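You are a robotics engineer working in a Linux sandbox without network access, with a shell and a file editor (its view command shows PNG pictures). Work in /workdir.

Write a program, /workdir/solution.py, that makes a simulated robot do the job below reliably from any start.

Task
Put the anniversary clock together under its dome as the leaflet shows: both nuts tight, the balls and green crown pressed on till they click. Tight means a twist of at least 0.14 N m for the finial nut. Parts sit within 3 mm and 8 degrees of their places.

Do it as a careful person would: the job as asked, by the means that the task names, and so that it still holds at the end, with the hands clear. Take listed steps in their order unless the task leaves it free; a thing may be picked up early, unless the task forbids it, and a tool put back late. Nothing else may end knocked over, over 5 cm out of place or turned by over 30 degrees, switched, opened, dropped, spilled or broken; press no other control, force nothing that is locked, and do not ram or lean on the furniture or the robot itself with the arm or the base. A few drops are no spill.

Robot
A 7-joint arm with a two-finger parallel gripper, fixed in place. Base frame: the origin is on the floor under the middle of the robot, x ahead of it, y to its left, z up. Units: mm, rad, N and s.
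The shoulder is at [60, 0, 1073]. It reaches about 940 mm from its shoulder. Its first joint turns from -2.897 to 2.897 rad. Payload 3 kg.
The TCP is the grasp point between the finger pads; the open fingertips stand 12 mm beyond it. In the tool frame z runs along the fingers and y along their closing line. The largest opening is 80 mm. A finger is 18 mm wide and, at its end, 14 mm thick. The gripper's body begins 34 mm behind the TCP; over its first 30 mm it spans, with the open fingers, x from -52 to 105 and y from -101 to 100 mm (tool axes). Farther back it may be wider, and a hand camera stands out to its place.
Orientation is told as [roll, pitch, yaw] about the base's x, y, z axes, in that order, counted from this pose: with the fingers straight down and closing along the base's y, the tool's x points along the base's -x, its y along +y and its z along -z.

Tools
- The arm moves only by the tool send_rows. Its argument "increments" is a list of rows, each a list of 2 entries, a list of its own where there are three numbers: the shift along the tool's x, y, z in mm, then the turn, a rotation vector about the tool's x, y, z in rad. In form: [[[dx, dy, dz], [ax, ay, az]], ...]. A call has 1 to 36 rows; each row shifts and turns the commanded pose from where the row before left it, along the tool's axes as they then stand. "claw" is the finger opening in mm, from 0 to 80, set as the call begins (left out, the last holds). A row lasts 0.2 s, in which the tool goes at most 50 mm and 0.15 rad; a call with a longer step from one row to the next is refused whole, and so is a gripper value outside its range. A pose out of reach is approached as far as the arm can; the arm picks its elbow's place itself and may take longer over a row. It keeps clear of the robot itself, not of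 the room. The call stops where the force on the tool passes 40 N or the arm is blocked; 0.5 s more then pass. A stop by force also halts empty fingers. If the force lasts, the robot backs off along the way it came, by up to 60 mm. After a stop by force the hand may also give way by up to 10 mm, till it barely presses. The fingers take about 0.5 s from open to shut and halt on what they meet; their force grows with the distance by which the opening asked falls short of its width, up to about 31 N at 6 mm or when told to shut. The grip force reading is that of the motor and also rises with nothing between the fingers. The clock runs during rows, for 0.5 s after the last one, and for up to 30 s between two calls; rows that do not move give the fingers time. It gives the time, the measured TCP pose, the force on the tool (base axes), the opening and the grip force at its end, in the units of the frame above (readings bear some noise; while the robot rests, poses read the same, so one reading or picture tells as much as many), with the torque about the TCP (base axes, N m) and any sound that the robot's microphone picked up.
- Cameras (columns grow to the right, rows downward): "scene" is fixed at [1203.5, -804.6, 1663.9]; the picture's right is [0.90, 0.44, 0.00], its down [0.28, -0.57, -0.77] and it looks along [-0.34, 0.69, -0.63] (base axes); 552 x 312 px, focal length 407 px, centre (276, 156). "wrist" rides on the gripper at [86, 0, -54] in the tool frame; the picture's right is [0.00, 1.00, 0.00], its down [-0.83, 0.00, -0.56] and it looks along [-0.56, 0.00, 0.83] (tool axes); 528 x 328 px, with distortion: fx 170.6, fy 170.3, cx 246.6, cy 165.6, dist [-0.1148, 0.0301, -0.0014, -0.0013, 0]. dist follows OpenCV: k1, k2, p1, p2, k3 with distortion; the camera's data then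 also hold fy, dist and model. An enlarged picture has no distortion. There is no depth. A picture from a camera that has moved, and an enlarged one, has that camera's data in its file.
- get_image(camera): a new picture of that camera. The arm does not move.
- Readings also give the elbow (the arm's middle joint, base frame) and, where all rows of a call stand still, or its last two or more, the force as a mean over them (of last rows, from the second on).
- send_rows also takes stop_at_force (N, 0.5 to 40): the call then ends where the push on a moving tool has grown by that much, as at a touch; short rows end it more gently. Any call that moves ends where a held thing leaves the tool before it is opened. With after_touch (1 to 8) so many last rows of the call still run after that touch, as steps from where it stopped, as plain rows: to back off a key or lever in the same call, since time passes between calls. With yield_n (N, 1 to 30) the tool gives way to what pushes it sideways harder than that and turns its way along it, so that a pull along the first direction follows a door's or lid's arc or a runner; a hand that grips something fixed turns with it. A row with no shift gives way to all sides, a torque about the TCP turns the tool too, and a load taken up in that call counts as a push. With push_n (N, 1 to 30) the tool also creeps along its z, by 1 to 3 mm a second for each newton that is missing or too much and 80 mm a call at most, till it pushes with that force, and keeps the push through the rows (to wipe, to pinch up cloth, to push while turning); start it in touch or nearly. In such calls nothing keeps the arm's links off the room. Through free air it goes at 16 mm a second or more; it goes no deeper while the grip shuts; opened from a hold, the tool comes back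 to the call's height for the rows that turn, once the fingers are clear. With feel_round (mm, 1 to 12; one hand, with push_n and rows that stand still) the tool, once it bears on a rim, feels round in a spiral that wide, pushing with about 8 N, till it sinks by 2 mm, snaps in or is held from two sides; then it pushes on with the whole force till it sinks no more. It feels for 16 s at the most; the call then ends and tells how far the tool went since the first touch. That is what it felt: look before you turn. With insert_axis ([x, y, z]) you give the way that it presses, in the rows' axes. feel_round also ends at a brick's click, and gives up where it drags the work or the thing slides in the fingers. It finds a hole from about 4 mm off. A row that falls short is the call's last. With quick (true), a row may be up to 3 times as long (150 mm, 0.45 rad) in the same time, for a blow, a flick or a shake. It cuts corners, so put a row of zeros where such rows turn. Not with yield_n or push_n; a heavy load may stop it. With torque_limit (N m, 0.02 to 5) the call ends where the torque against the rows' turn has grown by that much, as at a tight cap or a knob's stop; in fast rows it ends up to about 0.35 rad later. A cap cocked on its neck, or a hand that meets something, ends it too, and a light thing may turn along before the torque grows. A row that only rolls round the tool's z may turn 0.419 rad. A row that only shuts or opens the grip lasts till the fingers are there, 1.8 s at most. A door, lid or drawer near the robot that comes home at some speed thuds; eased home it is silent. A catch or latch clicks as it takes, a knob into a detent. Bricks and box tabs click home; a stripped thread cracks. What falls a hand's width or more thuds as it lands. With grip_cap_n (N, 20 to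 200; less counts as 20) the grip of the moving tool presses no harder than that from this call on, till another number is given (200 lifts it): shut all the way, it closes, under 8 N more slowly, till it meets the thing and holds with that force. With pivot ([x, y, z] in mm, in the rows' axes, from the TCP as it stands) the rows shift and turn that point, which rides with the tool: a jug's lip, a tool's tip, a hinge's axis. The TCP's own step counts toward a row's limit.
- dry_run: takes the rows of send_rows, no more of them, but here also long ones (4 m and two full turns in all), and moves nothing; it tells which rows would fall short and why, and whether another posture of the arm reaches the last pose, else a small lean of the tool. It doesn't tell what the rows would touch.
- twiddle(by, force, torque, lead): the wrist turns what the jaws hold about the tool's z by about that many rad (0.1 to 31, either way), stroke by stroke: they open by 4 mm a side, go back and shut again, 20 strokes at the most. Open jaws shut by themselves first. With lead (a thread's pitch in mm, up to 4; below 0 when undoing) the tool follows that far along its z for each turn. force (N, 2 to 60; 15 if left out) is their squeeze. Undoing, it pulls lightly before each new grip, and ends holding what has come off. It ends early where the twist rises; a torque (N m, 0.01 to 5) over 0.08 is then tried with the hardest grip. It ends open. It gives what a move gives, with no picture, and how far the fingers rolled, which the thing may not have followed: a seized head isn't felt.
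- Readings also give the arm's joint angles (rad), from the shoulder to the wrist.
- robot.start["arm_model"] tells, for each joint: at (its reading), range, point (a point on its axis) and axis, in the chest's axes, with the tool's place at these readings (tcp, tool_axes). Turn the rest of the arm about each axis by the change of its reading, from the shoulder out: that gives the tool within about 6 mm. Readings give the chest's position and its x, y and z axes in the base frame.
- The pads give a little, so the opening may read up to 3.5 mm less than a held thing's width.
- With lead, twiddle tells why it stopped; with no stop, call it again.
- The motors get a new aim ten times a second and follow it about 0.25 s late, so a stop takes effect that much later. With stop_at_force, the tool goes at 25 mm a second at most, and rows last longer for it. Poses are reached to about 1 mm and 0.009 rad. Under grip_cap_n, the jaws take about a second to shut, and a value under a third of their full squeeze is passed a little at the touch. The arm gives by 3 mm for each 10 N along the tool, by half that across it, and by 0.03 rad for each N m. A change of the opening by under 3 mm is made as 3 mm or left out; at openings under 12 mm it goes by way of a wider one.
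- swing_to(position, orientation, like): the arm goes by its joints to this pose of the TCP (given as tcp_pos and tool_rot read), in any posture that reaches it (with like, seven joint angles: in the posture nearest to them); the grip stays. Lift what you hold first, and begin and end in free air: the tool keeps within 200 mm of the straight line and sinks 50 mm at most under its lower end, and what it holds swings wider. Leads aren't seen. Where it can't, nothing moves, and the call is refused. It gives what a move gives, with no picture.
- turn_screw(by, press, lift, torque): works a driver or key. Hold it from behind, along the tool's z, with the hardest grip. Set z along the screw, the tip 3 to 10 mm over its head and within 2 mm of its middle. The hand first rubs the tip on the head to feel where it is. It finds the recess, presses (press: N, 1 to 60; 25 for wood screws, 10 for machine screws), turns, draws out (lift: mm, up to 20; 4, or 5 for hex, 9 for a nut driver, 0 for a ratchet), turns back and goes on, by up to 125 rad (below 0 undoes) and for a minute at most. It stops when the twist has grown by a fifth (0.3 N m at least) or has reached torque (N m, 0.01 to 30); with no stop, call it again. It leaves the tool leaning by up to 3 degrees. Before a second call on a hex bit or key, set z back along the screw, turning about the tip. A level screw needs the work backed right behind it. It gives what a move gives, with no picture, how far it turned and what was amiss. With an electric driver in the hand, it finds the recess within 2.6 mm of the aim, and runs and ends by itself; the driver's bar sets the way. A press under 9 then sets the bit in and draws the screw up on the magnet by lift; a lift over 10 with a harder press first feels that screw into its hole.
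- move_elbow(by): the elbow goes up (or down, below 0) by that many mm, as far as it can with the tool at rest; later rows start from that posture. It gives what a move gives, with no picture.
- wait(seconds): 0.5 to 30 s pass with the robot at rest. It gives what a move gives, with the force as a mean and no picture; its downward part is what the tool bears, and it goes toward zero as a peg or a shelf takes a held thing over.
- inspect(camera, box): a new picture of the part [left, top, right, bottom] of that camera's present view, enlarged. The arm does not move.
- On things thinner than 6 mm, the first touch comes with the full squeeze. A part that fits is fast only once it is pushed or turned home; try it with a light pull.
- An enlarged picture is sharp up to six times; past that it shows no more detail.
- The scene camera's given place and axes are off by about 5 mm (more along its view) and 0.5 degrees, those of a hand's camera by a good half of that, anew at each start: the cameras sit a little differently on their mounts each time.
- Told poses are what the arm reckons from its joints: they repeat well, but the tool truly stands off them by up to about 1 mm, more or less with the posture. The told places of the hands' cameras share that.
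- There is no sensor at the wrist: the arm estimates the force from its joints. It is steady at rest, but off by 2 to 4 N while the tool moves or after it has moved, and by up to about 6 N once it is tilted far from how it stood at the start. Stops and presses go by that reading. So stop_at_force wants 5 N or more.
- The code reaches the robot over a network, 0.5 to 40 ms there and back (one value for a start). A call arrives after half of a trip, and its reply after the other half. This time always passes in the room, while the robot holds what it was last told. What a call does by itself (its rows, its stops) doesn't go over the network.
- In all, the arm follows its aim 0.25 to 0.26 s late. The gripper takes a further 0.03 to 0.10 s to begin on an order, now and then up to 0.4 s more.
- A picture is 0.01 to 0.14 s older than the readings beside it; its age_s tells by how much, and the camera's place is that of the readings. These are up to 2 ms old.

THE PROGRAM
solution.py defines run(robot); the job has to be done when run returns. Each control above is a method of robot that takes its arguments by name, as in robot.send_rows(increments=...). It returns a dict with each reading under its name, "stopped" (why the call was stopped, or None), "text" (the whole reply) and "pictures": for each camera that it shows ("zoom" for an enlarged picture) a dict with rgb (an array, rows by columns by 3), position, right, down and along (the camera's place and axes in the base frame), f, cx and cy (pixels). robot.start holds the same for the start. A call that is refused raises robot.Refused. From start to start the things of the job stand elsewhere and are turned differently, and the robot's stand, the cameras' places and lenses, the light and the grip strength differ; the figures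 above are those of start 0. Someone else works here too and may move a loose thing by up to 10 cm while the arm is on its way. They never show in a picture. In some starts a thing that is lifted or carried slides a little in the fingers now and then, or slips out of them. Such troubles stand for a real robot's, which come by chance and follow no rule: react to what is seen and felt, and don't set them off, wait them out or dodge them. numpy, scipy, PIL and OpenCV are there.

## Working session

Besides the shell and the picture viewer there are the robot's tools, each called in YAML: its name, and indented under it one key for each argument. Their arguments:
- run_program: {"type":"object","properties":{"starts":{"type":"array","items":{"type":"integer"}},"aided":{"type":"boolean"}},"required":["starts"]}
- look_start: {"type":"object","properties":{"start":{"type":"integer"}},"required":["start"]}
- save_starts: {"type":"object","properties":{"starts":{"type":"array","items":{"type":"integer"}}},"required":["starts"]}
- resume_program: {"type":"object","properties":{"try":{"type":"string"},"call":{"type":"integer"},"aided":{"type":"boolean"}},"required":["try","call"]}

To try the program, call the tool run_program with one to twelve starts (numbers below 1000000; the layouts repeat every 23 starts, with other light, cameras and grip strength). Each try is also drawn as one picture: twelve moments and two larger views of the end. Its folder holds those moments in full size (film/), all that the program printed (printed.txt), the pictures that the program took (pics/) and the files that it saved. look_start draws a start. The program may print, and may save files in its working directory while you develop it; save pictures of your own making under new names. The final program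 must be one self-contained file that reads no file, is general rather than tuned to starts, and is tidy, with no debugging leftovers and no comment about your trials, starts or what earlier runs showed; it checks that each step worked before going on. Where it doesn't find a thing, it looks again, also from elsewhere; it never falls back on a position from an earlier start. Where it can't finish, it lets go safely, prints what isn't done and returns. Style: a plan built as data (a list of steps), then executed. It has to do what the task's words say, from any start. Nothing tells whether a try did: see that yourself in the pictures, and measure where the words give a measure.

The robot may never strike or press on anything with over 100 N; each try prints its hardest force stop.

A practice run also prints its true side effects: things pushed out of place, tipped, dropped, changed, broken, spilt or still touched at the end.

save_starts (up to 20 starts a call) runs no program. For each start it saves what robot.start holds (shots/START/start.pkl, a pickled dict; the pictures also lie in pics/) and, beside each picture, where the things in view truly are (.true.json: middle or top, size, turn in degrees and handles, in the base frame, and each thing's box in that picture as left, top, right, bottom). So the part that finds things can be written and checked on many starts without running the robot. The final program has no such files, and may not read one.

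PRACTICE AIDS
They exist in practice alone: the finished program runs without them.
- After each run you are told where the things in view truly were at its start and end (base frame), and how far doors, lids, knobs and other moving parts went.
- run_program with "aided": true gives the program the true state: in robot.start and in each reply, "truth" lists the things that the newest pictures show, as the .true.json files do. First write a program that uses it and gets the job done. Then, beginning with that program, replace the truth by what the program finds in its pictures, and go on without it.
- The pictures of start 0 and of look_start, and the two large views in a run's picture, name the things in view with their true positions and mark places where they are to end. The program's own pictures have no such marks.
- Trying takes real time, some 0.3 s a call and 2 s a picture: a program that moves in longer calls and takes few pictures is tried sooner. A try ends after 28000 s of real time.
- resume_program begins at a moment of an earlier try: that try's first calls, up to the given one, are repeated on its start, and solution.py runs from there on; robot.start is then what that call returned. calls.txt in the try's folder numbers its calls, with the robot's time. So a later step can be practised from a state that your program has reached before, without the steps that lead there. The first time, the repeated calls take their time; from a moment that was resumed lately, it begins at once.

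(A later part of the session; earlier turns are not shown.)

```bash
cd /workdir && wc src/* && cat dev/build.sh && cat src/a_geometry.py src/b_parts.py
```

```text
   295   1381  12118 src/a_geometry.py
    86    652   5001 src/b_parts.py
   188   1245   9645 src/c_vision.py
   159    894   7797 src/d_arm.py
    87    469   4497 src/e_camera.py
   206   1328  10092 src/f_room.py
   247   1654  14236 src/g_planner.py
   209   1388  11938 src/h_chart.py
   189   1124  10210 src/i_eyes.py
   336   1622  15178 src/j_worker.py
    60    309   2737 src/y_plan.py
  2062  12066 103449 total
#!/bin/bash
# build.sh [extra files]: concatenates src into solution.py
cd /workdir; cat src/[a-z]_*.py "$@" > solution.py; python3 -m py_compile solution.py
import copy
import functools
import itertools
from dataclasses import dataclass, field, replace

import cv2
import numpy as np
from scipy.spatial.distance import cdist
from scipy.spatial.transform import Rotation

# ---------------------------------------------------------------------------
# Poses (4 x 4 matrices; mm and rad)
# ---------------------------------------------------------------------------

X, Y, Z = np.eye(3)
HAND_DOWN = np.diag([-1.0, 1.0, -1.0])


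def frame(position=(0, 0, 0), turn=(0, 0, 0)):
    """A pose from a position and a rotation vector or matrix."""
    turn = np.array(turn, float)
    pose = np.eye(4)
    pose[:3, :3] = turn if turn.ndim == 2 else cv2.Rodrigues(turn)[0]
    pose[:3, 3] = position
    return pose


def inverse(pose):
    return frame(-pose[:3, :3].T @ pose[:3, 3], pose[:3, :3].T)


def carry(pose, points):
    return np.asarray(points, float) @ pose[:3, :3].T + pose[:3, 3]


def shifted(pose, by):
    return frame(by) @ pose


def backed(pose, by):
    return pose @ frame(-Z * by)


def raised(pose, by):
    return shifted(pose, Z * by)


def hand_at(position, yaw, pitch=0.0):
    """A tool pose; with no pitch the fingers point down and the camera looks toward yaw."""
    return frame(position, Z * yaw) @ frame(turn=Y * pitch) @ frame(turn=HAND_DOWN)


def turned(pose, turn, about=None):
    """The pose turned about a point (its own origin unless told), in base axes."""
    about = pose[:3, 3] if about is None else np.asarray(about, float)
    return frame(about, turn) @ frame(-about) @ pose


def turn_between(start, end):
    """The rotation vector, in base axes, from one pose to another."""
    return Rotation.from_matrix(end[:3, :3] @ start[:3, :3].T).as_rotvec()


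def unit(vectors):
    vectors = np.asarray(vectors, float)
    return vectors / np.maximum(np.linalg.norm(vectors, axis=-1, keepdims=True), 1e-9)


def angle_between(a, b):
    return float(np.arccos(np.clip(unit(a) @ unit(b), -1, 1)))


def heading(vector):
    return float(np.arctan2(vector[1], vector[0]))


def level(angle):
    return np.array([np.cos(angle), np.sin(angle), 0.0])


def gap(a, b):
    """The distance between two points as seen from above."""
    return float(np.hypot(a[0] - b[0], a[1] - b[1]))


def grid(*axes):
    return np.stack(np.meshgrid(*axes, indexing="ij"), -1).reshape(-1, len(axes))


def flat_grid(reach, step, first=X, second=Y):
    steps = np.arange(-reach, reach + step / 2, step)
    return grid(steps, steps) @ np.array([first, second])


def circle(radius, count=24, centre=(0, 0), start=0.0, end=2 * np.pi):
    angles = np.linspace(start, end, count, endpoint=end - start < 6.28)
    return np.c_[np.cos(angles), np.sin(angles)] * radius + centre


def rectangle(half_x, half_y, centre=(0, 0)):
    return np.array([(1, -1), (1, 1), (-1, 1), (-1, -1)]) * (half_x, half_y) + centre


# ---------------------------------------------------------------------------
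# Solids. Each tells how far a point is outside it, and which lines an eye sees.
# ---------------------------------------------------------------------------

def dots_along(starts, ends, step):
    """Points spread along straight lines, with the lines' directions."""
    starts, ends = np.reshape(starts, (-1, 3)), np.reshape(ends, (-1, 3))
    counts = np.maximum(np.round(np.linalg.norm(ends - starts, axis=1) / step), 1).astype(int)
    line = np.repeat(np.arange(len(counts)), counts)
    share = (np.arange(len(line)) - (np.cumsum(counts) - counts)[line] + 0.5) / counts[line]
    return starts[line] + (ends - starts)[line] * share[:, None], unit(ends - starts)[line]


def dots_round(radius, height, step):
    ring = circle(1.0, max(12, int(2 * np.pi * radius / step)))
    return np.c_[ring * radius, np.full(len(ring), height)], np.c_[-ring[:, 1], ring[:, 0], np.zeros(len(ring))]


def joined(lines):
    lines = list(lines)
    return tuple(np.concatenate(column) for column in zip(*lines)) if lines else (np.zeros((0, 3)),) * 2


class Lathe:
    """A turned solid: (radius, height) corners from the bottom up, and further visible rings."""

    def __init__(self, profile, at=None, rings=(), smooth=()):
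        self.profile = np.array(profile, float)
        self.at = np.eye(4) if at is None else at
        self.rings = [corner for index, corner in enumerate(profile) if index not in smooth] + list(rings)

    def outside(self, points):
        radii, heights = self.profile.T
        across = np.hypot(points[..., 0], points[..., 1]) - np.interp(points[..., 2], heights, radii)
        return np.maximum(across, np.maximum(heights[0] - points[..., 2], points[..., 2] - heights[-1]))

    def lines(self, eye, step):
        found = [dots_round(radius, height, step) for radius, height in self.rings]
        for (r0, z0), (r1, z1) in zip(self.profile, self.profile[1:]):
            if z1 - z0 > 0.5:
                cosine = (r0 + (r1 - r0) * (eye[2] - z0) / (z1 - z0)) / max(np.hypot(eye[0], eye[1]), 1e-6)
                for side in (-1, 1) if abs(cosine) < 1 else ():
                    out = level(heading(eye) + side * np.arccos(cosine))
                    found.append(dots_along(out * r0 + Z * z0, out * r1 + Z * z1, step))
        return joined(found)

    def hull(self):
        return np.concatenate([np.c_[circle(radius), np.full(24, height)] for radius, height in self.profile])


class Sphere:
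    def __init__(self, radius, at=None):
        self.radius = radius
        self.at = np.eye(4) if at is None else at

    def outside(self, points):
        return np.linalg.norm(points, axis=-1) - self.radius

    def lines(self, eye, step):
        sine = self.radius / np.linalg.norm(eye)
        points, ways = dots_round(self.radius * np.sqrt(1 - sine ** 2), self.radius * sine, step)
        facing = frame(turn=unit(np.cross(Z, eye)) * angle_between(Z, eye))
        return carry(facing, points), carry(facing, ways)

    def hull(self):
        return np.concatenate([np.c_[circle(np.cos(up), 12), np.full(12, np.sin(up))]
                               for up in np.linspace(-1.5, 1.5, 7)]) * self.radius


class Prism:
    """A convex outline (counterclockwise) drawn out between two heights."""

    def __init__(self, outline, bottom, top, at=None):
        self.outline, self.bottom, self.top = np.array(outline, float), bottom, top
        self.at = np.eye(4) if at is None else at
        sides = np.roll(self.outline, -1, 0) - self.outline
        self.normals = unit(np.c_[sides[:, 1], -sides[:, 0]])
        self.offsets = (self.normals * self.outline).sum(1)

    def outside(self, points):
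        across = (self.normals @ points.reshape(-1, 3)[:, :2].T - self.offsets[:, None]).max(0).reshape(points.shape[:-1])
        return np.maximum(across, np.maximum(self.bottom - points[..., 2], points[..., 2] - self.top))

    def lines(self, eye, step):
        low, high = np.split(self.hull(), 2)
        facing = self.normals @ eye[:2] > self.offsets
        upright = (facing != np.roll(facing, 1)) | ((self.normals * np.roll(self.normals, 1, 0)).sum(1) < 0.6)
        return dots_along(np.r_[low, high, low[upright]],
                          np.r_[np.roll(low, -1, 0), np.roll(high, -1, 0), high[upright]], step)

    def hull(self):
        return np.concatenate([np.c_[self.outline, np.full(len(self.outline), height)]
                               for height in (self.bottom, self.top)])


class Rings:
    """Visible circles that bound no solid of their own, such as the mouths of holes."""

    def __init__(self, rings, at=None):
        self.rings = rings
        self.at = np.eye(4) if at is None else at

    def lines(self, eye, step):
        return joined(dots_round(radius, height, step) for radius, height in self.rings)


class Strokes:
    """Visible straight lines, each given by its two ends."""

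    def __init__(self, ends):
        self.ends, self.at = np.array(ends, float), np.eye(4)

    def lines(self, eye, step):
        return dots_along(self.ends[:, 0], self.ends[:, 1], step)


class Shape:
    """A rigid set of solids; step is the spacing of the points on its lines."""

    def __init__(self, solids, marks=(), step=1.0, marks_only=False):
        self.solids, self.marks, self.step = list(solids), list(marks), step
        self.drawn = self.marks if marks_only else self.solids + self.marks
        self.inward = [inverse(solid.at) for solid in self.solids]
        self.boxes = [(solid.hull().min(0), solid.hull().max(0)) for solid in self.solids]
        self.hulls = [carry(solid.at, solid.hull()) for solid in self.solids]
        corners = np.concatenate(self.hulls)
        self.low, self.high = corners.min(0), corners.max(0)
        self.middle = (self.low + self.high) / 2
        self.radius = float(np.linalg.norm(corners - self.middle, axis=1).max())

    def outside(self, pose, points, within=30.0):
        """How far the points lie outside the shape at this pose; far ones only count as far."""
        local = carry(inverse(pose), points)
        beyond = np.maximum(self.low - local, local - self.high)
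        result = np.maximum(np.maximum(beyond[..., 0], beyond[..., 1]), beyond[..., 2])
        near = result < within
        if near.any():
            result[near] = np.min([solid.outside(carry(inward, local[near]))
                                   for solid, inward in zip(self.solids, self.inward)], axis=0)
        return result

    def skin(self):
        """Points spread over the surface."""
        spacing, here = 2 * self.step, np.eye(4)
        axes = [np.arange(low - spacing / 3, high + spacing, spacing) for low, high in zip(self.low, self.high)]
        points = np.stack(np.meshgrid(*axes), -1).reshape(-1, 3)
        points = points[np.abs(self.outside(here, points)) < 0.55 * spacing]
        slopes = unit(np.stack([self.outside(here, points + 0.1 * axis) - self.outside(here, points - 0.1 * axis)
                                for axis in np.eye(3)], 1))
        points = points - slopes * self.outside(here, points)[:, None]
        return np.r_[points[np.abs(self.outside(here, points)) < 0.3], np.concatenate(self.hulls)]

    def lines(self, pose, eye):
        found = []
        for piece in self.drawn:
            place = pose @ piece.at
            points, ways = piece.lines(carry(inverse(place), eye), self.step)
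            found.append((carry(place, points), ways @ place[:3, :3].T))
        return joined(found)

    def hides(self, pose, points, eye, margin=-0.15):
        """Which of the points the shape at this pose hides from the eye."""
        hidden = np.zeros(len(points), bool)
        ways, middle = unit(eye - points), carry(pose, self.middle)
        along = np.maximum(((middle - points) * ways).sum(1, keepdims=True), 0)
        if not (np.linalg.norm(points + ways * along - middle, axis=1) < self.radius + margin).any():
            return hidden
        for solid, inward, box in zip(self.solids, self.inward, self.boxes):
            inward = inward @ inverse(pose)
            starts, slopes = carry(inward, points), ways @ inward[:3, :3].T + 1e-9
            first, second = (((corner + side * margin - starts) / slopes).T for corner, side in zip(box, (-1, 1)))
            near, far = np.minimum(first, second).max(0).clip(0.5), np.maximum(first, second).min(0)
            hit = np.flatnonzero((far > near) & ~hidden)
            if len(hit):
                depths = near[hit, None] + (far - near)[hit, None] * np.linspace(0.03, 0.97, 14)
                hidden[hit] = (solid.outside(starts[hit, None] + slopes[hit, None] * depths[..., None]) < margin).any(1)
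        return hidden


def placed(pieces, pose):
    """Copies of solids or marks, moved to a pose."""
    copies = [copy.copy(piece) for piece in pieces]
    for piece in copies:
        piece.at = pose @ piece.at
    return copies


def resting(shape, turn, floor=0.0):
    """The shape so turned, with its middle over the origin and its lowest point on the floor."""
    pose = turn @ frame(-shape.middle)
    return raised(pose, floor - carry(pose, np.concatenate(shape.hulls))[:, 2].min())


# ---------------------------------------------------------------------------
# The kit and what else stands on the table. A part's z is its axis as built, from its underside.
# ---------------------------------------------------------------------------

ROD_X, ROD_TOP, PLINTH_TOP = 48.0, 121.0, 31.0
PIN_CIRCLE, BOARD_TOP = 26.0, 10.7


def pin(radius, bottom, top, x=0.0, y=0.0):
    return Lathe([(radius, bottom), (radius, top - 1.1), (radius - 1.1, top)], frame((x, y, 0)), smooth=(0, 1))


def stadium(half_length, radius):
    return np.r_[circle(radius, 11, (half_length - radius, 0), -np.pi / 2, np.pi / 2),
                 circle(radius, 11, (radius - half_length, 0), np.pi / 2, 1.5 * np.pi)]


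def quarter(index):
    return frame(turn=Z * index * np.pi / 2)


BASE_SHAPE = Shape(
    [Lathe([(81.6, 0), (81.6, 8.5), (75, 21.1), (64.75, 21.11), (64.75, 27.4), (61.8, PLINTH_TOP)], smooth=(0, 1, 3)),
     Lathe([(6.2, PLINTH_TOP), (6.2, 33.8)], smooth=(0,)), pin(2.2, 33.8, 60)]
    + [Lathe([(3, PLINTH_TOP), (3, 105), (3, ROD_TOP - 1.2), (1.8, ROD_TOP)], frame(X * side * ROD_X), smooth=(0, 2))
       for side in (-1, 1)], step=2.0)
PENDULUM_SHAPE = Shape(
    [Lathe([(10, 0), (10, 5.7), (5.2, 9.9), (5.2, 40), (7.35, 43.1), (7.35, 52.6), (3, 57.8)], smooth=(0, 3))]
    + [solid for k in range(4) for solid in (
        Lathe([(5.95, 0), (5.95, 4.9)], quarter(k) @ frame(X * PIN_CIRCLE)),
        pin(2.25, 4.9, 14.3, *level(k * np.pi / 2)[:2] * PIN_CIRCLE),
        Prism(rectangle(7, 3.05, (15, 0)), 0.5, 3.5, quarter(k)))], step=1.0)
BALL_SHAPE = Shape([Sphere(9.5, frame(Z * 8.5))], step=0.5)
FOOT_SHAPE = Shape([Lathe([(10.5, 0), (10.5, 12)])], [Rings([(5.35, 0), (5.35, 12)])], step=0.8)
PILLAR_SHAPE = Shape([Lathe([(7.9, 0), (7.9, 62)])], [Rings([(5.3, 0), (5.3, 62)])], step=1.0)
PLATFORM_SHAPE = Shape([Prism(stadium(60, 17), 0, 4.1), pin(2.45, 4.1, 14, -13), pin(2.45, 4.1, 14, 13)],
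                       [Rings([(4.3, 0), (4.3, 4.1)], frame(X * side * ROD_X)) for side in (-1, 1)], step=1.5)
NUT_SHAPE = Shape([Lathe([(9.55, 0), (9.55, 12.9), (5.4, 15.9), (6.9, 20.9), (1.3, 30)])], [Rings([(4.55, 0)])], step=0.7)
MOVEMENT_SHAPE = Shape(
    [Lathe([(29, -15.9), (30, -14.9), (30, 11.2), (31.8, 11.3), (31.8, 15.7), (29.1, 16.9)],
           frame(Z * 41, X * np.pi / 2), smooth=(2,)),
     Prism(rectangle(23.5, 14.4), 0, 12), Lathe([(7, 70), (7, 74)], smooth=(0,)), pin(2.4, 74, 82.2)], step=1.5)
CROWN_SHAPE = Shape([Lathe([(8.45, 0), (8.45, 11.1), (4.2, 13.2)], smooth=(2,)), Sphere(7.25, frame(Z * 19.3)),
                     Lathe([(3, 25.6), (0.4, 31.2)], smooth=(0, 1))], [Rings([(3.9, 0)])], step=0.7)
DOME_SHAPE = Shape(
    [Lathe([(69, 0), (69, 2.5)], smooth=(0,)), Lathe([(67.3, 2.5), (67.3, 145.3)], smooth=(0, 1)),
     Sphere(67.3, frame(Z * 145.3)),
     Lathe([(11.7, 209.5), (11.7, 212.7), (5.3, 216.2), (5.3, 221.3), (11.45, 225.6), (11.45, 235), (6, 240.3)],
           smooth=(0,))], step=2.0)
BOARD_SHAPE = Shape([Prism(rectangle(110, 55), 0, BOARD_TOP)]
                    + [pin(2.4, BOARD_TOP, 19, x, y) for x in (-75, -25, 25, 75) for y in (-26, 26)], step=3.0)
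REST_SHAPE = Shape([Prism(rectangle(60, 30), 0, 5.2)] + [Prism(rectangle(4, 30, (x, 0)), 5.2, 17) for x in (-34, 34)],
                   step=2.0)
LEAFLET_SHAPE = Shape([Prism(rectangle(211, 152, (0, 152)), -2, 0, frame(Z * 2, X * np.pi / 3))], step=6.0)


def across_hand(outline, low, high):
    """A solid with an (x, z) outline in the tool's frame, between two places on the closing line."""
    return Prism(outline, -max(low, high), -min(low, high), frame(turn=X * np.pi / 2))


def finger_solids(side, face):
    tip = [(-9, -6), (9, -6), (9, 10.5), (7.5, 12), (-7.5, 12), (-9, 10.5)]
    return [across_hand(outline, side * (face + inner), side * (face + outer)) for outline, inner, outer in (
        (tip, 0, 14.5), (rectangle(10, 4.5, (0, -10.5)), 9, 21), (rectangle(11, 9.5, (0, -24.5)), 11, 26))]


FINGERS = {side: Shape(finger_solids(side, 0)) for side in (-1, 1)}
FINGER_LINES = {side: Shape([Prism(rectangle(7, 4, (0, side * 5)), -4, 11)], [Strokes(np.array([
    [(8.87, 9.45, -4.87), (8.87, 9.45, 10)], [(9.17, 14.32, -4.87), (9.17, 14.32, 10)],
    [(7.37, 2, 12), (7.37, 12.8, 12)], [(-7.67, 2, -4.87), (-7.67, 7.45, -4.87)]]) * (1, side, 1))], 0.5, True)
    for side in (-1, 1)}
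PALM = Shape([across_hand([(-29, -112), (29, -112), (24.5, -70), (20.5, -45), (15.5, -34), (-15.5, -34),
                           (-20.5, -45), (-24.5, -70)], -102, 102)])


@functools.cache
def hand_shape(opening):
    """The gripper with its camera, in the tool's frame."""
    return Shape(PALM.solids + finger_solids(-1, opening / 2) + finger_solids(1, opening / 2) + [
        Prism(rectangle(11, 15, (-41, 0)), -84, -45),
        across_hand([(90, -83), (110, -68), (94, -47), (74, -61)], -15, 15),
        across_hand([(28, -99), (82, -76), (78, -65), (24, -88)], -6, 6),
        Lathe([(45, -200), (45, -108)]), Prism(rectangle(36, 30, (0, -62)), -152, -108)])
```

```bash
cd /workdir && cat src/c_vision.py src/d_arm.py src/e_camera.py
```

```text
# ---------------------------------------------------------------------------
# Pictures, and fitting a shape to the edges in them
# ---------------------------------------------------------------------------

EDGE_NOISE = 0.4
PICTURE_WORTH = 25


def sample(image, pixels):
    """The image read between its pixels at an array of (column, row) places."""
    flat = np.asarray(pixels, np.float32).reshape(-1, 2)
    width = 256
    padded = np.resize(flat, ((len(flat) // width + 1) * width, 2)).reshape(-1, width, 2)
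    values = cv2.remap(image, padded, None, cv2.INTER_LINEAR, borderMode=cv2.BORDER_REPLICATE)
    return values.reshape(-1, *image.shape[2:])[:len(flat)].reshape(np.shape(pixels)[:-1] + image.shape[2:])


class View:
    """One picture with its camera, and the shapes (with their poses) that stand in its way."""

    def __init__(self, picture, mount_error=None, screens=()):
        self.rgb = np.asarray(picture["rgb"])
        self.size = np.array(self.rgb.shape[1::-1])
        axes = Rotation.from_matrix(np.array([picture[key] for key in ("right", "down", "along")]).T)
        self.told = frame(picture["position"], axes.as_matrix())
        self.pose = self.told if mount_error is None else self.told @ mount_error
        self.focal = np.array([picture["f"], picture.get("fy", picture["f"])], float)
        self.centre = np.array([picture["cx"], picture["cy"]], float) - 0.5
        self.bend = picture.get("dist")
        self.screens = list(screens)
        logs = np.log(self.rgb.astype(np.float32) + 12)
        red, green, blue = cv2.split(logs)
        self.tones = cv2.merge([(red + green + blue) / 3, red - blue, 1.5 * (green - (red + blue) / 2)])
        self.fields = {}
        self.softened = functools.cache(lambda blur: cv2.GaussianBlur(self.tones, (0, 0), blur))

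    @property
    def eye(self):
        return self.pose[:3, 3]

    def project(self, points):
        local = carry(inverse(self.pose), points)
        flat = local[..., :2] / np.maximum(local[..., 2:], 1.0)
        if self.bend is not None:
            flat = distorted(flat, self.bend)
        return flat * self.focal + self.centre

    def rays(self, pixels):
        wanted = (np.asarray(pixels, float) - self.centre) / self.focal
        flat = wanted
        for _ in range(12 if self.bend is not None else 0):
            flat = flat + wanted - distorted(flat, self.bend)
        return np.concatenate([flat, np.ones_like(flat[..., :1])], -1) @ self.pose[:3, :3].T

    def on_plane(self, pixels, height):
        """Where the rays through these pixels meet a level plane."""
        ways = self.rays(pixels)
        return self.eye + ways * (height - self.eye[2]) / np.minimum(ways[..., 2:], -1e-3)

    def shows(self, pixels, border=3):
        return ((pixels >= border) & (pixels < self.size - 1 - border)).all(-1)

    def scale(self, point):
        """Pixels per mm at a point."""
        return float(self.focal[0] / max((point - self.eye) @ self.pose[:3, 2], 1.0))

    def edge_field(self, spread):
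        """Each pixel's edge direction as a doubled angle, of length 1 on clear edges, spread out by some pixels."""
        spread = round(max(spread, 0.5) * 2) / 2
        if spread not in self.fields:
            soft = self.softened(1.0)
            gx, gy = (cv2.Sobel(soft, cv2.CV_32F, *order, scale=0.125) for order in ((1, 0), (0, 1)))
            power = (gx * gx + gy * gy).sum(2)
            floor = 6 * float(np.median(power)) + 1e-5
            doubled = cv2.merge([(gx * gx - gy * gy).sum(2), 2 * (gx * gy).sum(2)]) / (power + floor)[..., None]
            self.fields[spread] = cv2.GaussianBlur(doubled, (0, 0), spread)
        return self.fields[spread]

    def outline(self, shape, pose):
        """The points and directions of the shape's lines that this picture should show."""
        points, ways = shape.lines(pose, self.eye)
        keep = self.shows(self.project(points))
        points, ways = points[keep], ways[keep]
        hidden = shape.hides(pose, points, self.eye)
        for screen, place in self.screens:
            hidden |= screen.hides(place, points, self.eye, 0.5)
        return points[~hidden], ways[~hidden]

    def across(self, points, ways):
        """The points' pixels, and the directions across their lines in the picture."""
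        pixels = self.project(points)
        along = unit(self.project(points + 0.1 * ways) - pixels)
        return pixels, np.stack([-along[..., 1], along[..., 0]], -1)

    def edge_offsets(self, pixels, normals, reach):
        """How far along each normal the likeliest edge lies, and how much it is to be trusted."""
        stride = max(0.5, reach / 5)
        offsets = np.arange(-int(2.5 * reach / stride) - 3, int(2.5 * reach / stride) + 4) * stride
        soft = self.softened(round(max(0.7, 0.8 * stride), 1))
        lines = pixels[:, None] + normals[:, None] * offsets[None, :, None]
        beside = normals[:, None, ::-1] * (1, -1) * max(1.5, stride)
        profile = sum(sample(soft, lines + side * beside) for side in (-1, 0, 1)) / 3
        slope = np.linalg.norm(profile[:, 2:] - profile[:, :-2], axis=2)
        offsets = offsets[1:-1]
        inner = slope[:, 1:-1]
        peaks = (inner >= slope[:, :-2]) & (inner > slope[:, 2:])
        best = np.argmax(peaks * np.sqrt(inner) * np.exp(-0.5 * (offsets[1:-1] / reach) ** 2), axis=1) + 1
        before, peak, after = (slope[np.arange(len(best)), best + k] for k in (-1, 0, 1))
        fine = np.clip(0.5 * (before - after) / np.minimum(before - 2 * peak + after, -1e-6), -1, 1)
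        return offsets[best] + fine * stride, peak ** 2 / (peak ** 2 + (0.03 * stride) ** 2 + 0.01 ** 2)


def distorted(flat, bend):
    k1, k2, p1, p2 = bend[:4]
    x, y = flat[..., 0], flat[..., 1]
    square = np.minimum(x * x + y * y, 6.0)
    radial = 1 + k1 * square + k2 * square ** 2
    return np.stack([x * radial + 2 * p1 * x * y + p2 * (square + 2 * x * x),
                     y * radial + p1 * (square + 2 * y * y) + 2 * p2 * x * y], -1)


def edge_support(shape, pose, views, shifts=np.zeros((1, 3)), spread=0.0):
    """For each shift of the pose, how well the shape's lines lie on edges in the pictures (0 to 1)."""
    total, count = np.zeros(len(shifts)), 0
    for view in views:
        points, ways = view.outline(shape, pose)
        if len(points):
            pixels, normals = view.across(points, ways)
            middle = carry(pose, shape.middle)
            moved = pixels + (view.project(middle + shifts) - view.project(middle))[:, None]
            doubled = np.c_[normals[:, 0] ** 2 - normals[:, 1] ** 2, 2 * normals[:, 0] * normals[:, 1]]
            total += (sample(view.edge_field(spread * view.scale(middle)), moved) * doubled).sum((1, 2))
            count += len(points)
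    return total / max(count, 1)


def best_match(shape, poses, views, shifts, spread):
    """The pose and shift, out of all pairs, whose lines lie best on edges; the far ones count a little less."""
    leaning = 1 - 0.05 * (shifts ** 2).sum(1) / max((shifts ** 2).sum(1).max(), 1e-9)
    support = np.array([edge_support(shape, pose, views, shifts, spread) * leaning for pose in poses])
    row, column = np.unravel_index(np.argmax(support), support.shape)
    return shifted(poses[row], shifts[column])


def edge_equations(view, shape, pose, outline, reach, about, worth=PICTURE_WORTH):
    """Linear equations (rows, misses in mm, weights) for the small shift and turn that put lines on edges.
    Errors along a picture's edges go together, so it counts for no more than worth points."""
    points, ways = carry(pose, outline[0]), outline[1] @ pose[:3, :3].T
    pixels, normals = view.across(points, ways)
    scale = view.scale(carry(pose, shape.middle))
    offsets, trust = view.edge_offsets(pixels, normals, max(reach * scale, 1.0))
    slopes = np.stack([((view.project(points + 0.1 * axis) - pixels) * normals).sum(1) for axis in np.eye(3)], 1)
    slopes /= 0.1 * scale
    misses = offsets / scale
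    weights = trust / (1 + (misses / max(0.6 * reach, 0.6 / scale)) ** 2) ** 2 * view.shows(pixels)
    return np.c_[slopes, np.cross(points - about, slopes)], misses, weights * min(1.0, worth / max(len(points), 1))


def damped_step(rows, misses, weights, gone):
    """Solve edge equations for unknowns that are expected to stay within 1 of where they began."""
    weighted = rows.T * weights / EDGE_NOISE ** 2
    return np.linalg.solve(weighted @ rows + np.eye(len(gone)), weighted @ misses - gone)


def own_outline(view, shape, pose):
    points, ways = view.outline(shape, pose)
    return carry(inverse(pose), points), ways @ pose[:3, :3]


def refine(shape, pose, views, freedom, axes=np.eye(3), about=None, reaches=(1.2, 0.6, 0.3)):
    """Fit the pose to the edges. freedom: how far it may go along and about the given axes."""
    basis = np.kron(np.eye(2), axes) * freedom
    pivot = shape.middle if about is None else carry(inverse(pose), about)
    gone = np.zeros(6)
    for reach in reaches:
        outlines = [(view, own_outline(view, shape, pose)) for view in views]
        outlines = [(view, outline) for view, outline in outlines if len(outline[0]) > 5]
        for _ in range(3 if outlines else 0):
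            about = carry(pose, pivot)
            rows, misses, weights = joined(edge_equations(view, shape, pose, outline, reach, about)
                                           for view, outline in outlines)
            step = damped_step(rows @ basis, misses, weights, gone)
            gone += step
            twist = basis @ step
            pose = shifted(turned(pose, twist[3:], about), twist[:3])
    return pose


# ---------------------------------------------------------------------------
# The arm: its joints, and moving it along paths of tool poses
# ---------------------------------------------------------------------------

class Trouble(Exception):
    """A step did not go as it should."""


class NoWay(Trouble):
    """The arm can't get where it was to go."""


class Joints:
    """The arm's model: where the tool is for some joint angles, and the other way round."""

    MARGIN = 0.07
    STRETCHED = 0.6

    def __init__(self, start):
        model = start["arm_model"]
        chest = frame(start["chest position"], np.array(start["chest axes"]).T)
        self.zero = np.array(model["at"])
        self.points = carry(chest, model["point"])
        self.axes = unit(np.array(model["axis"]) @ chest[:3, :3].T)
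        self.tool = chest @ frame(model["tcp"], Rotation.from_matrix(np.array(model["tool_axes"]).T).as_matrix())
        self.low, self.high = (np.array(model["range"]) + (self.MARGIN, -self.MARGIN)).T
        self.low[3] = self.STRETCHED
        self.shoulder = self.points[1]

    def forward(self, angles):
        """Tool poses, and each joint's point and axis, for rows of joint angles."""
        angles = np.atleast_2d(angles)
        pose = np.tile(np.eye(4), (len(angles), 1, 1))
        points, axes = [], []
        for point, axis, angle in zip(self.points, self.axes, (angles - self.zero).T):
            points.append(pose[:, :3, :3] @ point + pose[:, :3, 3])
            axes.append(pose[:, :3, :3] @ axis)
            cross = np.cross(np.eye(3), axis)
            link = np.tile(np.eye(4), (len(angles), 1, 1))
            link[:, :3, :3] += np.sin(angle)[:, None, None] * cross + (1 - np.cos(angle))[:, None, None] * (cross @ cross)
            link[:, :3, 3] = point - link[:, :3, :3] @ point
            pose = pose @ link
        return pose @ self.tool, np.stack(points, 1), np.stack(axes, 1)

    def first_guess(self, poses):
        """Elbow-up angles that point the arm at each pose and turn the hand its way."""
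        wrist = poses[:, :3, 3] - 200 * poses[:, :3, 2] - self.shoulder
        angles = np.tile([0.0, 0.3, 0.0, 1.9, 0.0, 0.94, 0.0], (len(poses), 1))
        angles[:, 0] = np.arctan2(wrist[:, 1], wrist[:, 0])
        left = Rotation.from_matrix(self.forward(angles)[0][:, :3, :3].transpose(0, 2, 1) @ poses[:, :3, :3]).as_quat()
        middle = (self.low[6] + self.high[6]) / 2
        angles[:, 6] = (2 * np.arctan2(left[:, 2], left[:, 3]) - middle + np.pi) % (2 * np.pi) - np.pi + middle
        return angles

    def solve(self, poses, near=None):
        """Joint angles for each pose, and whether they reach it. Without near, the elbow is kept up."""
        poses = np.reshape(poses, (-1, 4, 4))
        angles = self.first_guess(poses) if near is None else np.array(np.broadcast_to(near, (len(poses), 7)), float)
        ease = np.array([1, 1, 0.1 if near is None else 0.5, 1, 1, 1, 1])
        for _ in range(40):
            angles = np.clip(angles, self.low, self.high)
            reached, points, axes = self.forward(angles)
            miss = np.c_[(poses[:, :3, 3] - reached[:, :3, 3]) / 300,
                         Rotation.from_matrix(poses[:, :3, :3] @ reached[:, :3, :3].transpose(0, 2, 1)).as_rotvec()]
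            if np.abs(miss).max() < 2e-4:
                break
            slopes = np.concatenate([np.cross(axes, reached[:, None, :3, 3] - points) / 300, axes], 2) * ease[:, None]
            step = (slopes @ np.linalg.solve(slopes.transpose(0, 2, 1) @ slopes + 4e-4 * np.eye(6), miss[..., None]))
            step = step[..., 0] * ease
            angles = angles + step / np.maximum(np.abs(step).max(1, keepdims=True) / 0.35, 1)
        return np.clip(angles, self.low, self.high), (np.abs(miss).max(1) < 2e-3) & (np.abs(angles[:, 2]) < 0.9)

    def links(self, angles):
        """Points along the forearm and wrist, each standing for a ball of LINK_RADIUS."""
        points = self.forward(angles)[1]
        elbow, wrist, flange = points[:, 3], points[:, 5], points[:, 6]
        back = flange + unit(flange - self.forward(angles)[0][:, :3, 3]) * 107
        return np.stack([elbow + (wrist - elbow) * share for share in np.linspace(0, 1, 8)] + [back], 1)


LINK_RADIUS = 70.0
LEVERS = np.array([800, 800, 600, 550, 250, 250, 120])


def joint_line(start, end, stride=12.0):
    """Postures from one to another, without the first, between which the hand goes about a stride."""
    return np.linspace(start, end, int(np.linalg.norm((end - start) * LEVERS) / stride) + 2)[1:]


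def between(start, end, stride=20.0):
    """Poses along the straight way from one pose to another, without the first."""
    shift, turn = end[:3, 3] - start[:3, 3], turn_between(start, end)
    count = max(1, int(np.ceil(max(np.linalg.norm(shift) / stride, np.linalg.norm(turn) / (0.003 * stride)))))
    return [shifted(turned(start, turn * k / count), shift * k / count) for k in range(1, count + 1)]


class Arm:
    """Sends the robot's calls and keeps its newest readings."""

    def __init__(self, robot):
        self.robot = robot
        self.joints = Joints(robot.start)
        self.clicks = 0
        self.take(robot.start)
        self.aim = self.pose

    def take(self, reply):
        self.reply = reply
        self.pose = frame(reply["tcp_pos"], Rotation.from_euler("xyz", reply["tool_rot"]).as_matrix() @ HAND_DOWN)
        self.angles = np.array(reply["joint angles"])
        self.opening = reply["grip_width"]
        self.force = np.array(reply.get("mean force", reply["force"]), float)
        self.clicks += "snap" in str(reply.get("heard"))
        return reply

    def call(self, tool, **arguments):
        """Use a control that leaves the arm's aim wherever the tool ends."""
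        reply = self.take(getattr(self.robot, tool)(**arguments))
        self.aim = self.pose
        return reply

    def follow(self, poses, stride=45.0, rest=0, **options):
        """Move through the poses. Tells whether it came to the last one without a stop."""
        steps = []
        for pose in poses:
            steps += between(steps[-1] if steps else self.aim, pose, stride)
        steps += [steps[-1] if steps else self.aim] * rest
        while steps:
            batch, steps = steps[:36], steps[36:]
            moves = [inverse(before) @ after for before, after in zip([self.aim] + batch, batch)]
            rows = [[move[:3, 3].tolist(), Rotation.from_matrix(move[:3, :3]).as_rotvec().tolist()] for move in moves]
            self.take(self.robot.send_rows(increments=rows, **options))
            self.aim = batch[-1]
            if self.reply["stopped"] or "out of reach" in self.reply["text"]:
                self.aim = self.pose
                return False
        return True

    def swing(self, pose, angles):
        """Go to the pose by the joints, ending in the given posture. Tells whether it came there."""
        orientation = Rotation.from_matrix(pose[:3, :3] @ HAND_DOWN).as_euler("xyz")
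        try:
            self.call("swing_to", position=pose[:3, 3].tolist(), orientation=orientation.tolist(), like=angles.tolist())
        except self.robot.Refused:
            return self.follow([*self.joints.forward(joint_line(self.angles, angles, 25))[0][:-1], pose])
        if self.reply["stopped"]:
            return False
        self.aim = pose
        return True

    def trimmed(self, goal, here, point=np.zeros(3)):
        """The goal, shifted so as to make up for what a point of the tool now misses its place in another pose by."""
        miss = carry(here, point) - carry(self.pose, point)
        return shifted(goal, np.clip(miss, -2, 2))

    def grip(self, opening, **options):
        self.follow([], rest=2, claw=float(np.clip(opening, 0, 80)), **options)


# ---------------------------------------------------------------------------
# The hand's camera
# ---------------------------------------------------------------------------

class Camera:
    """Takes pictures from the hand, and learns how the camera truly sits on its mount."""

    SMALLEST_BOX = 88

    def __init__(self, robot, arm):
        self.robot, self.arm = robot, arm
        self.lens = View(robot.start["pictures"]["wrist"])
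        self.mounts = [inverse(arm.pose) @ self.lens.told]
        self.error = np.eye(4)
        self.finger_sightings = []

    @property
    def mount(self):
        """The camera's told pose in the tool's frame, as a mean over all readings."""
        mounts = np.array(self.mounts)
        return frame(mounts[:, :3, 3].mean(0), Rotation.from_matrix(mounts[:, :3, :3]).mean().as_matrix())

    def tool_in(self, view):
        return view.told @ inverse(self.mount)

    def take(self, box=None):
        """The whole picture, or a box of it enlarged."""
        if box is None:
            picture = self.robot.get_image(camera="wrist")["pictures"]["wrist"]
        else:
            picture = self.robot.inspect(camera="wrist", box=[int(edge) for edge in box])["pictures"]["zoom"]
        view = View(picture, self.error)
        if box is None:
            self.mounts.append(inverse(self.arm.pose) @ view.told)
        tool = self.tool_in(view)
        view.screens = [(PALM, tool)] + [(finger, tool @ frame(Y * side * self.arm.opening / 2))
                                         for side, finger in FINGERS.items()]
        return view

    def pixels_from(self, tool, points):
        self.lens.pose = tool @ self.mount @ self.error
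        return self.lens.project(points)

    def aimed_at(self, points, border=8):
        """An enlarged picture of the part of the view that holds these points."""
        pixels = np.clip(self.pixels_from(self.arm.pose, points), 0, self.lens.size)
        low, high = pixels.min(0) - border, pixels.max(0) + border
        form = self.lens.size / self.lens.size[0]
        size = np.minimum(form * max(((high - low) / form).max(), self.SMALLEST_BOX), self.lens.size)
        corner = np.clip((low + high - size) / 2, 0, self.lens.size - size)
        return self.take([*corner, *(corner + size)])

    def sight_fingers(self):
        """Picture the empty fingers as they now stand."""
        for side, finger in FINGER_LINES.items():
            place = frame(Y * side * self.arm.opening / 2)
            view = self.aimed_at(carry(self.arm.pose @ place, finger.hulls[0]), 20)
            view.screens = []
            self.finger_sightings.append((view, finger, self.tool_in(view) @ place))

    def find_fingers(self):
        """A first value for the mount's error: the shift that lays the fingers' lines on their edges."""
        shifts = grid(*[np.arange(-7, 7.1, 0.5)] * 2, np.arange(-9, 9.1, 0.75))
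        support = sum(edge_support(finger, pose, [view], -shifts @ view.pose[:3, :3].T, 0.3)
                      for view, finger, pose in self.finger_sightings)
        self.error = self.error @ frame(shifts[np.argmax(support)])

    def calibrate(self, base_pose=np.eye(4), base_views=()):
        """Fit the mount's error, and with it the base's pose, to the edges of the fingers and the base."""
        freedom = np.array([2, 2, 2, 0.004, 0.004, 0.004, 5, 5, 5, 0.05])
        gone = np.r_[np.zeros(3), turn_between(np.eye(4), self.error), np.zeros(4)] / freedom
        for reach in np.repeat((1.0, 0.5, 0.25), 3):
            equations = []
            for view, shape, pose in self.finger_sightings + [(view, BASE_SHAPE, base_pose) for view in base_views]:
                view.pose, loose = view.told @ self.error, shape is BASE_SHAPE
                rows, misses, weights = edge_equations(view, shape, pose, own_outline(view, shape, pose),
                                                       reach * (2 if loose else 1), view.eye, 100)
                spin = rows[:, 5] + np.cross(view.eye - pose[:3, 3], rows[:, :3])[:, 2]
                rows = np.c_[-rows @ np.kron(np.eye(2), view.pose[:3, :3]), loose * np.c_[rows[:, :3], spin]]
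                equations.append((rows * freedom, misses, weights))
            step = damped_step(*joined(equations), gone)
            gone, step = gone + step, step * freedom
            self.error = self.error @ frame(step[:3], step[3:6])
            base_pose = shifted(turned(base_pose, Z * step[9]), step[6:9])
        return base_pose
```

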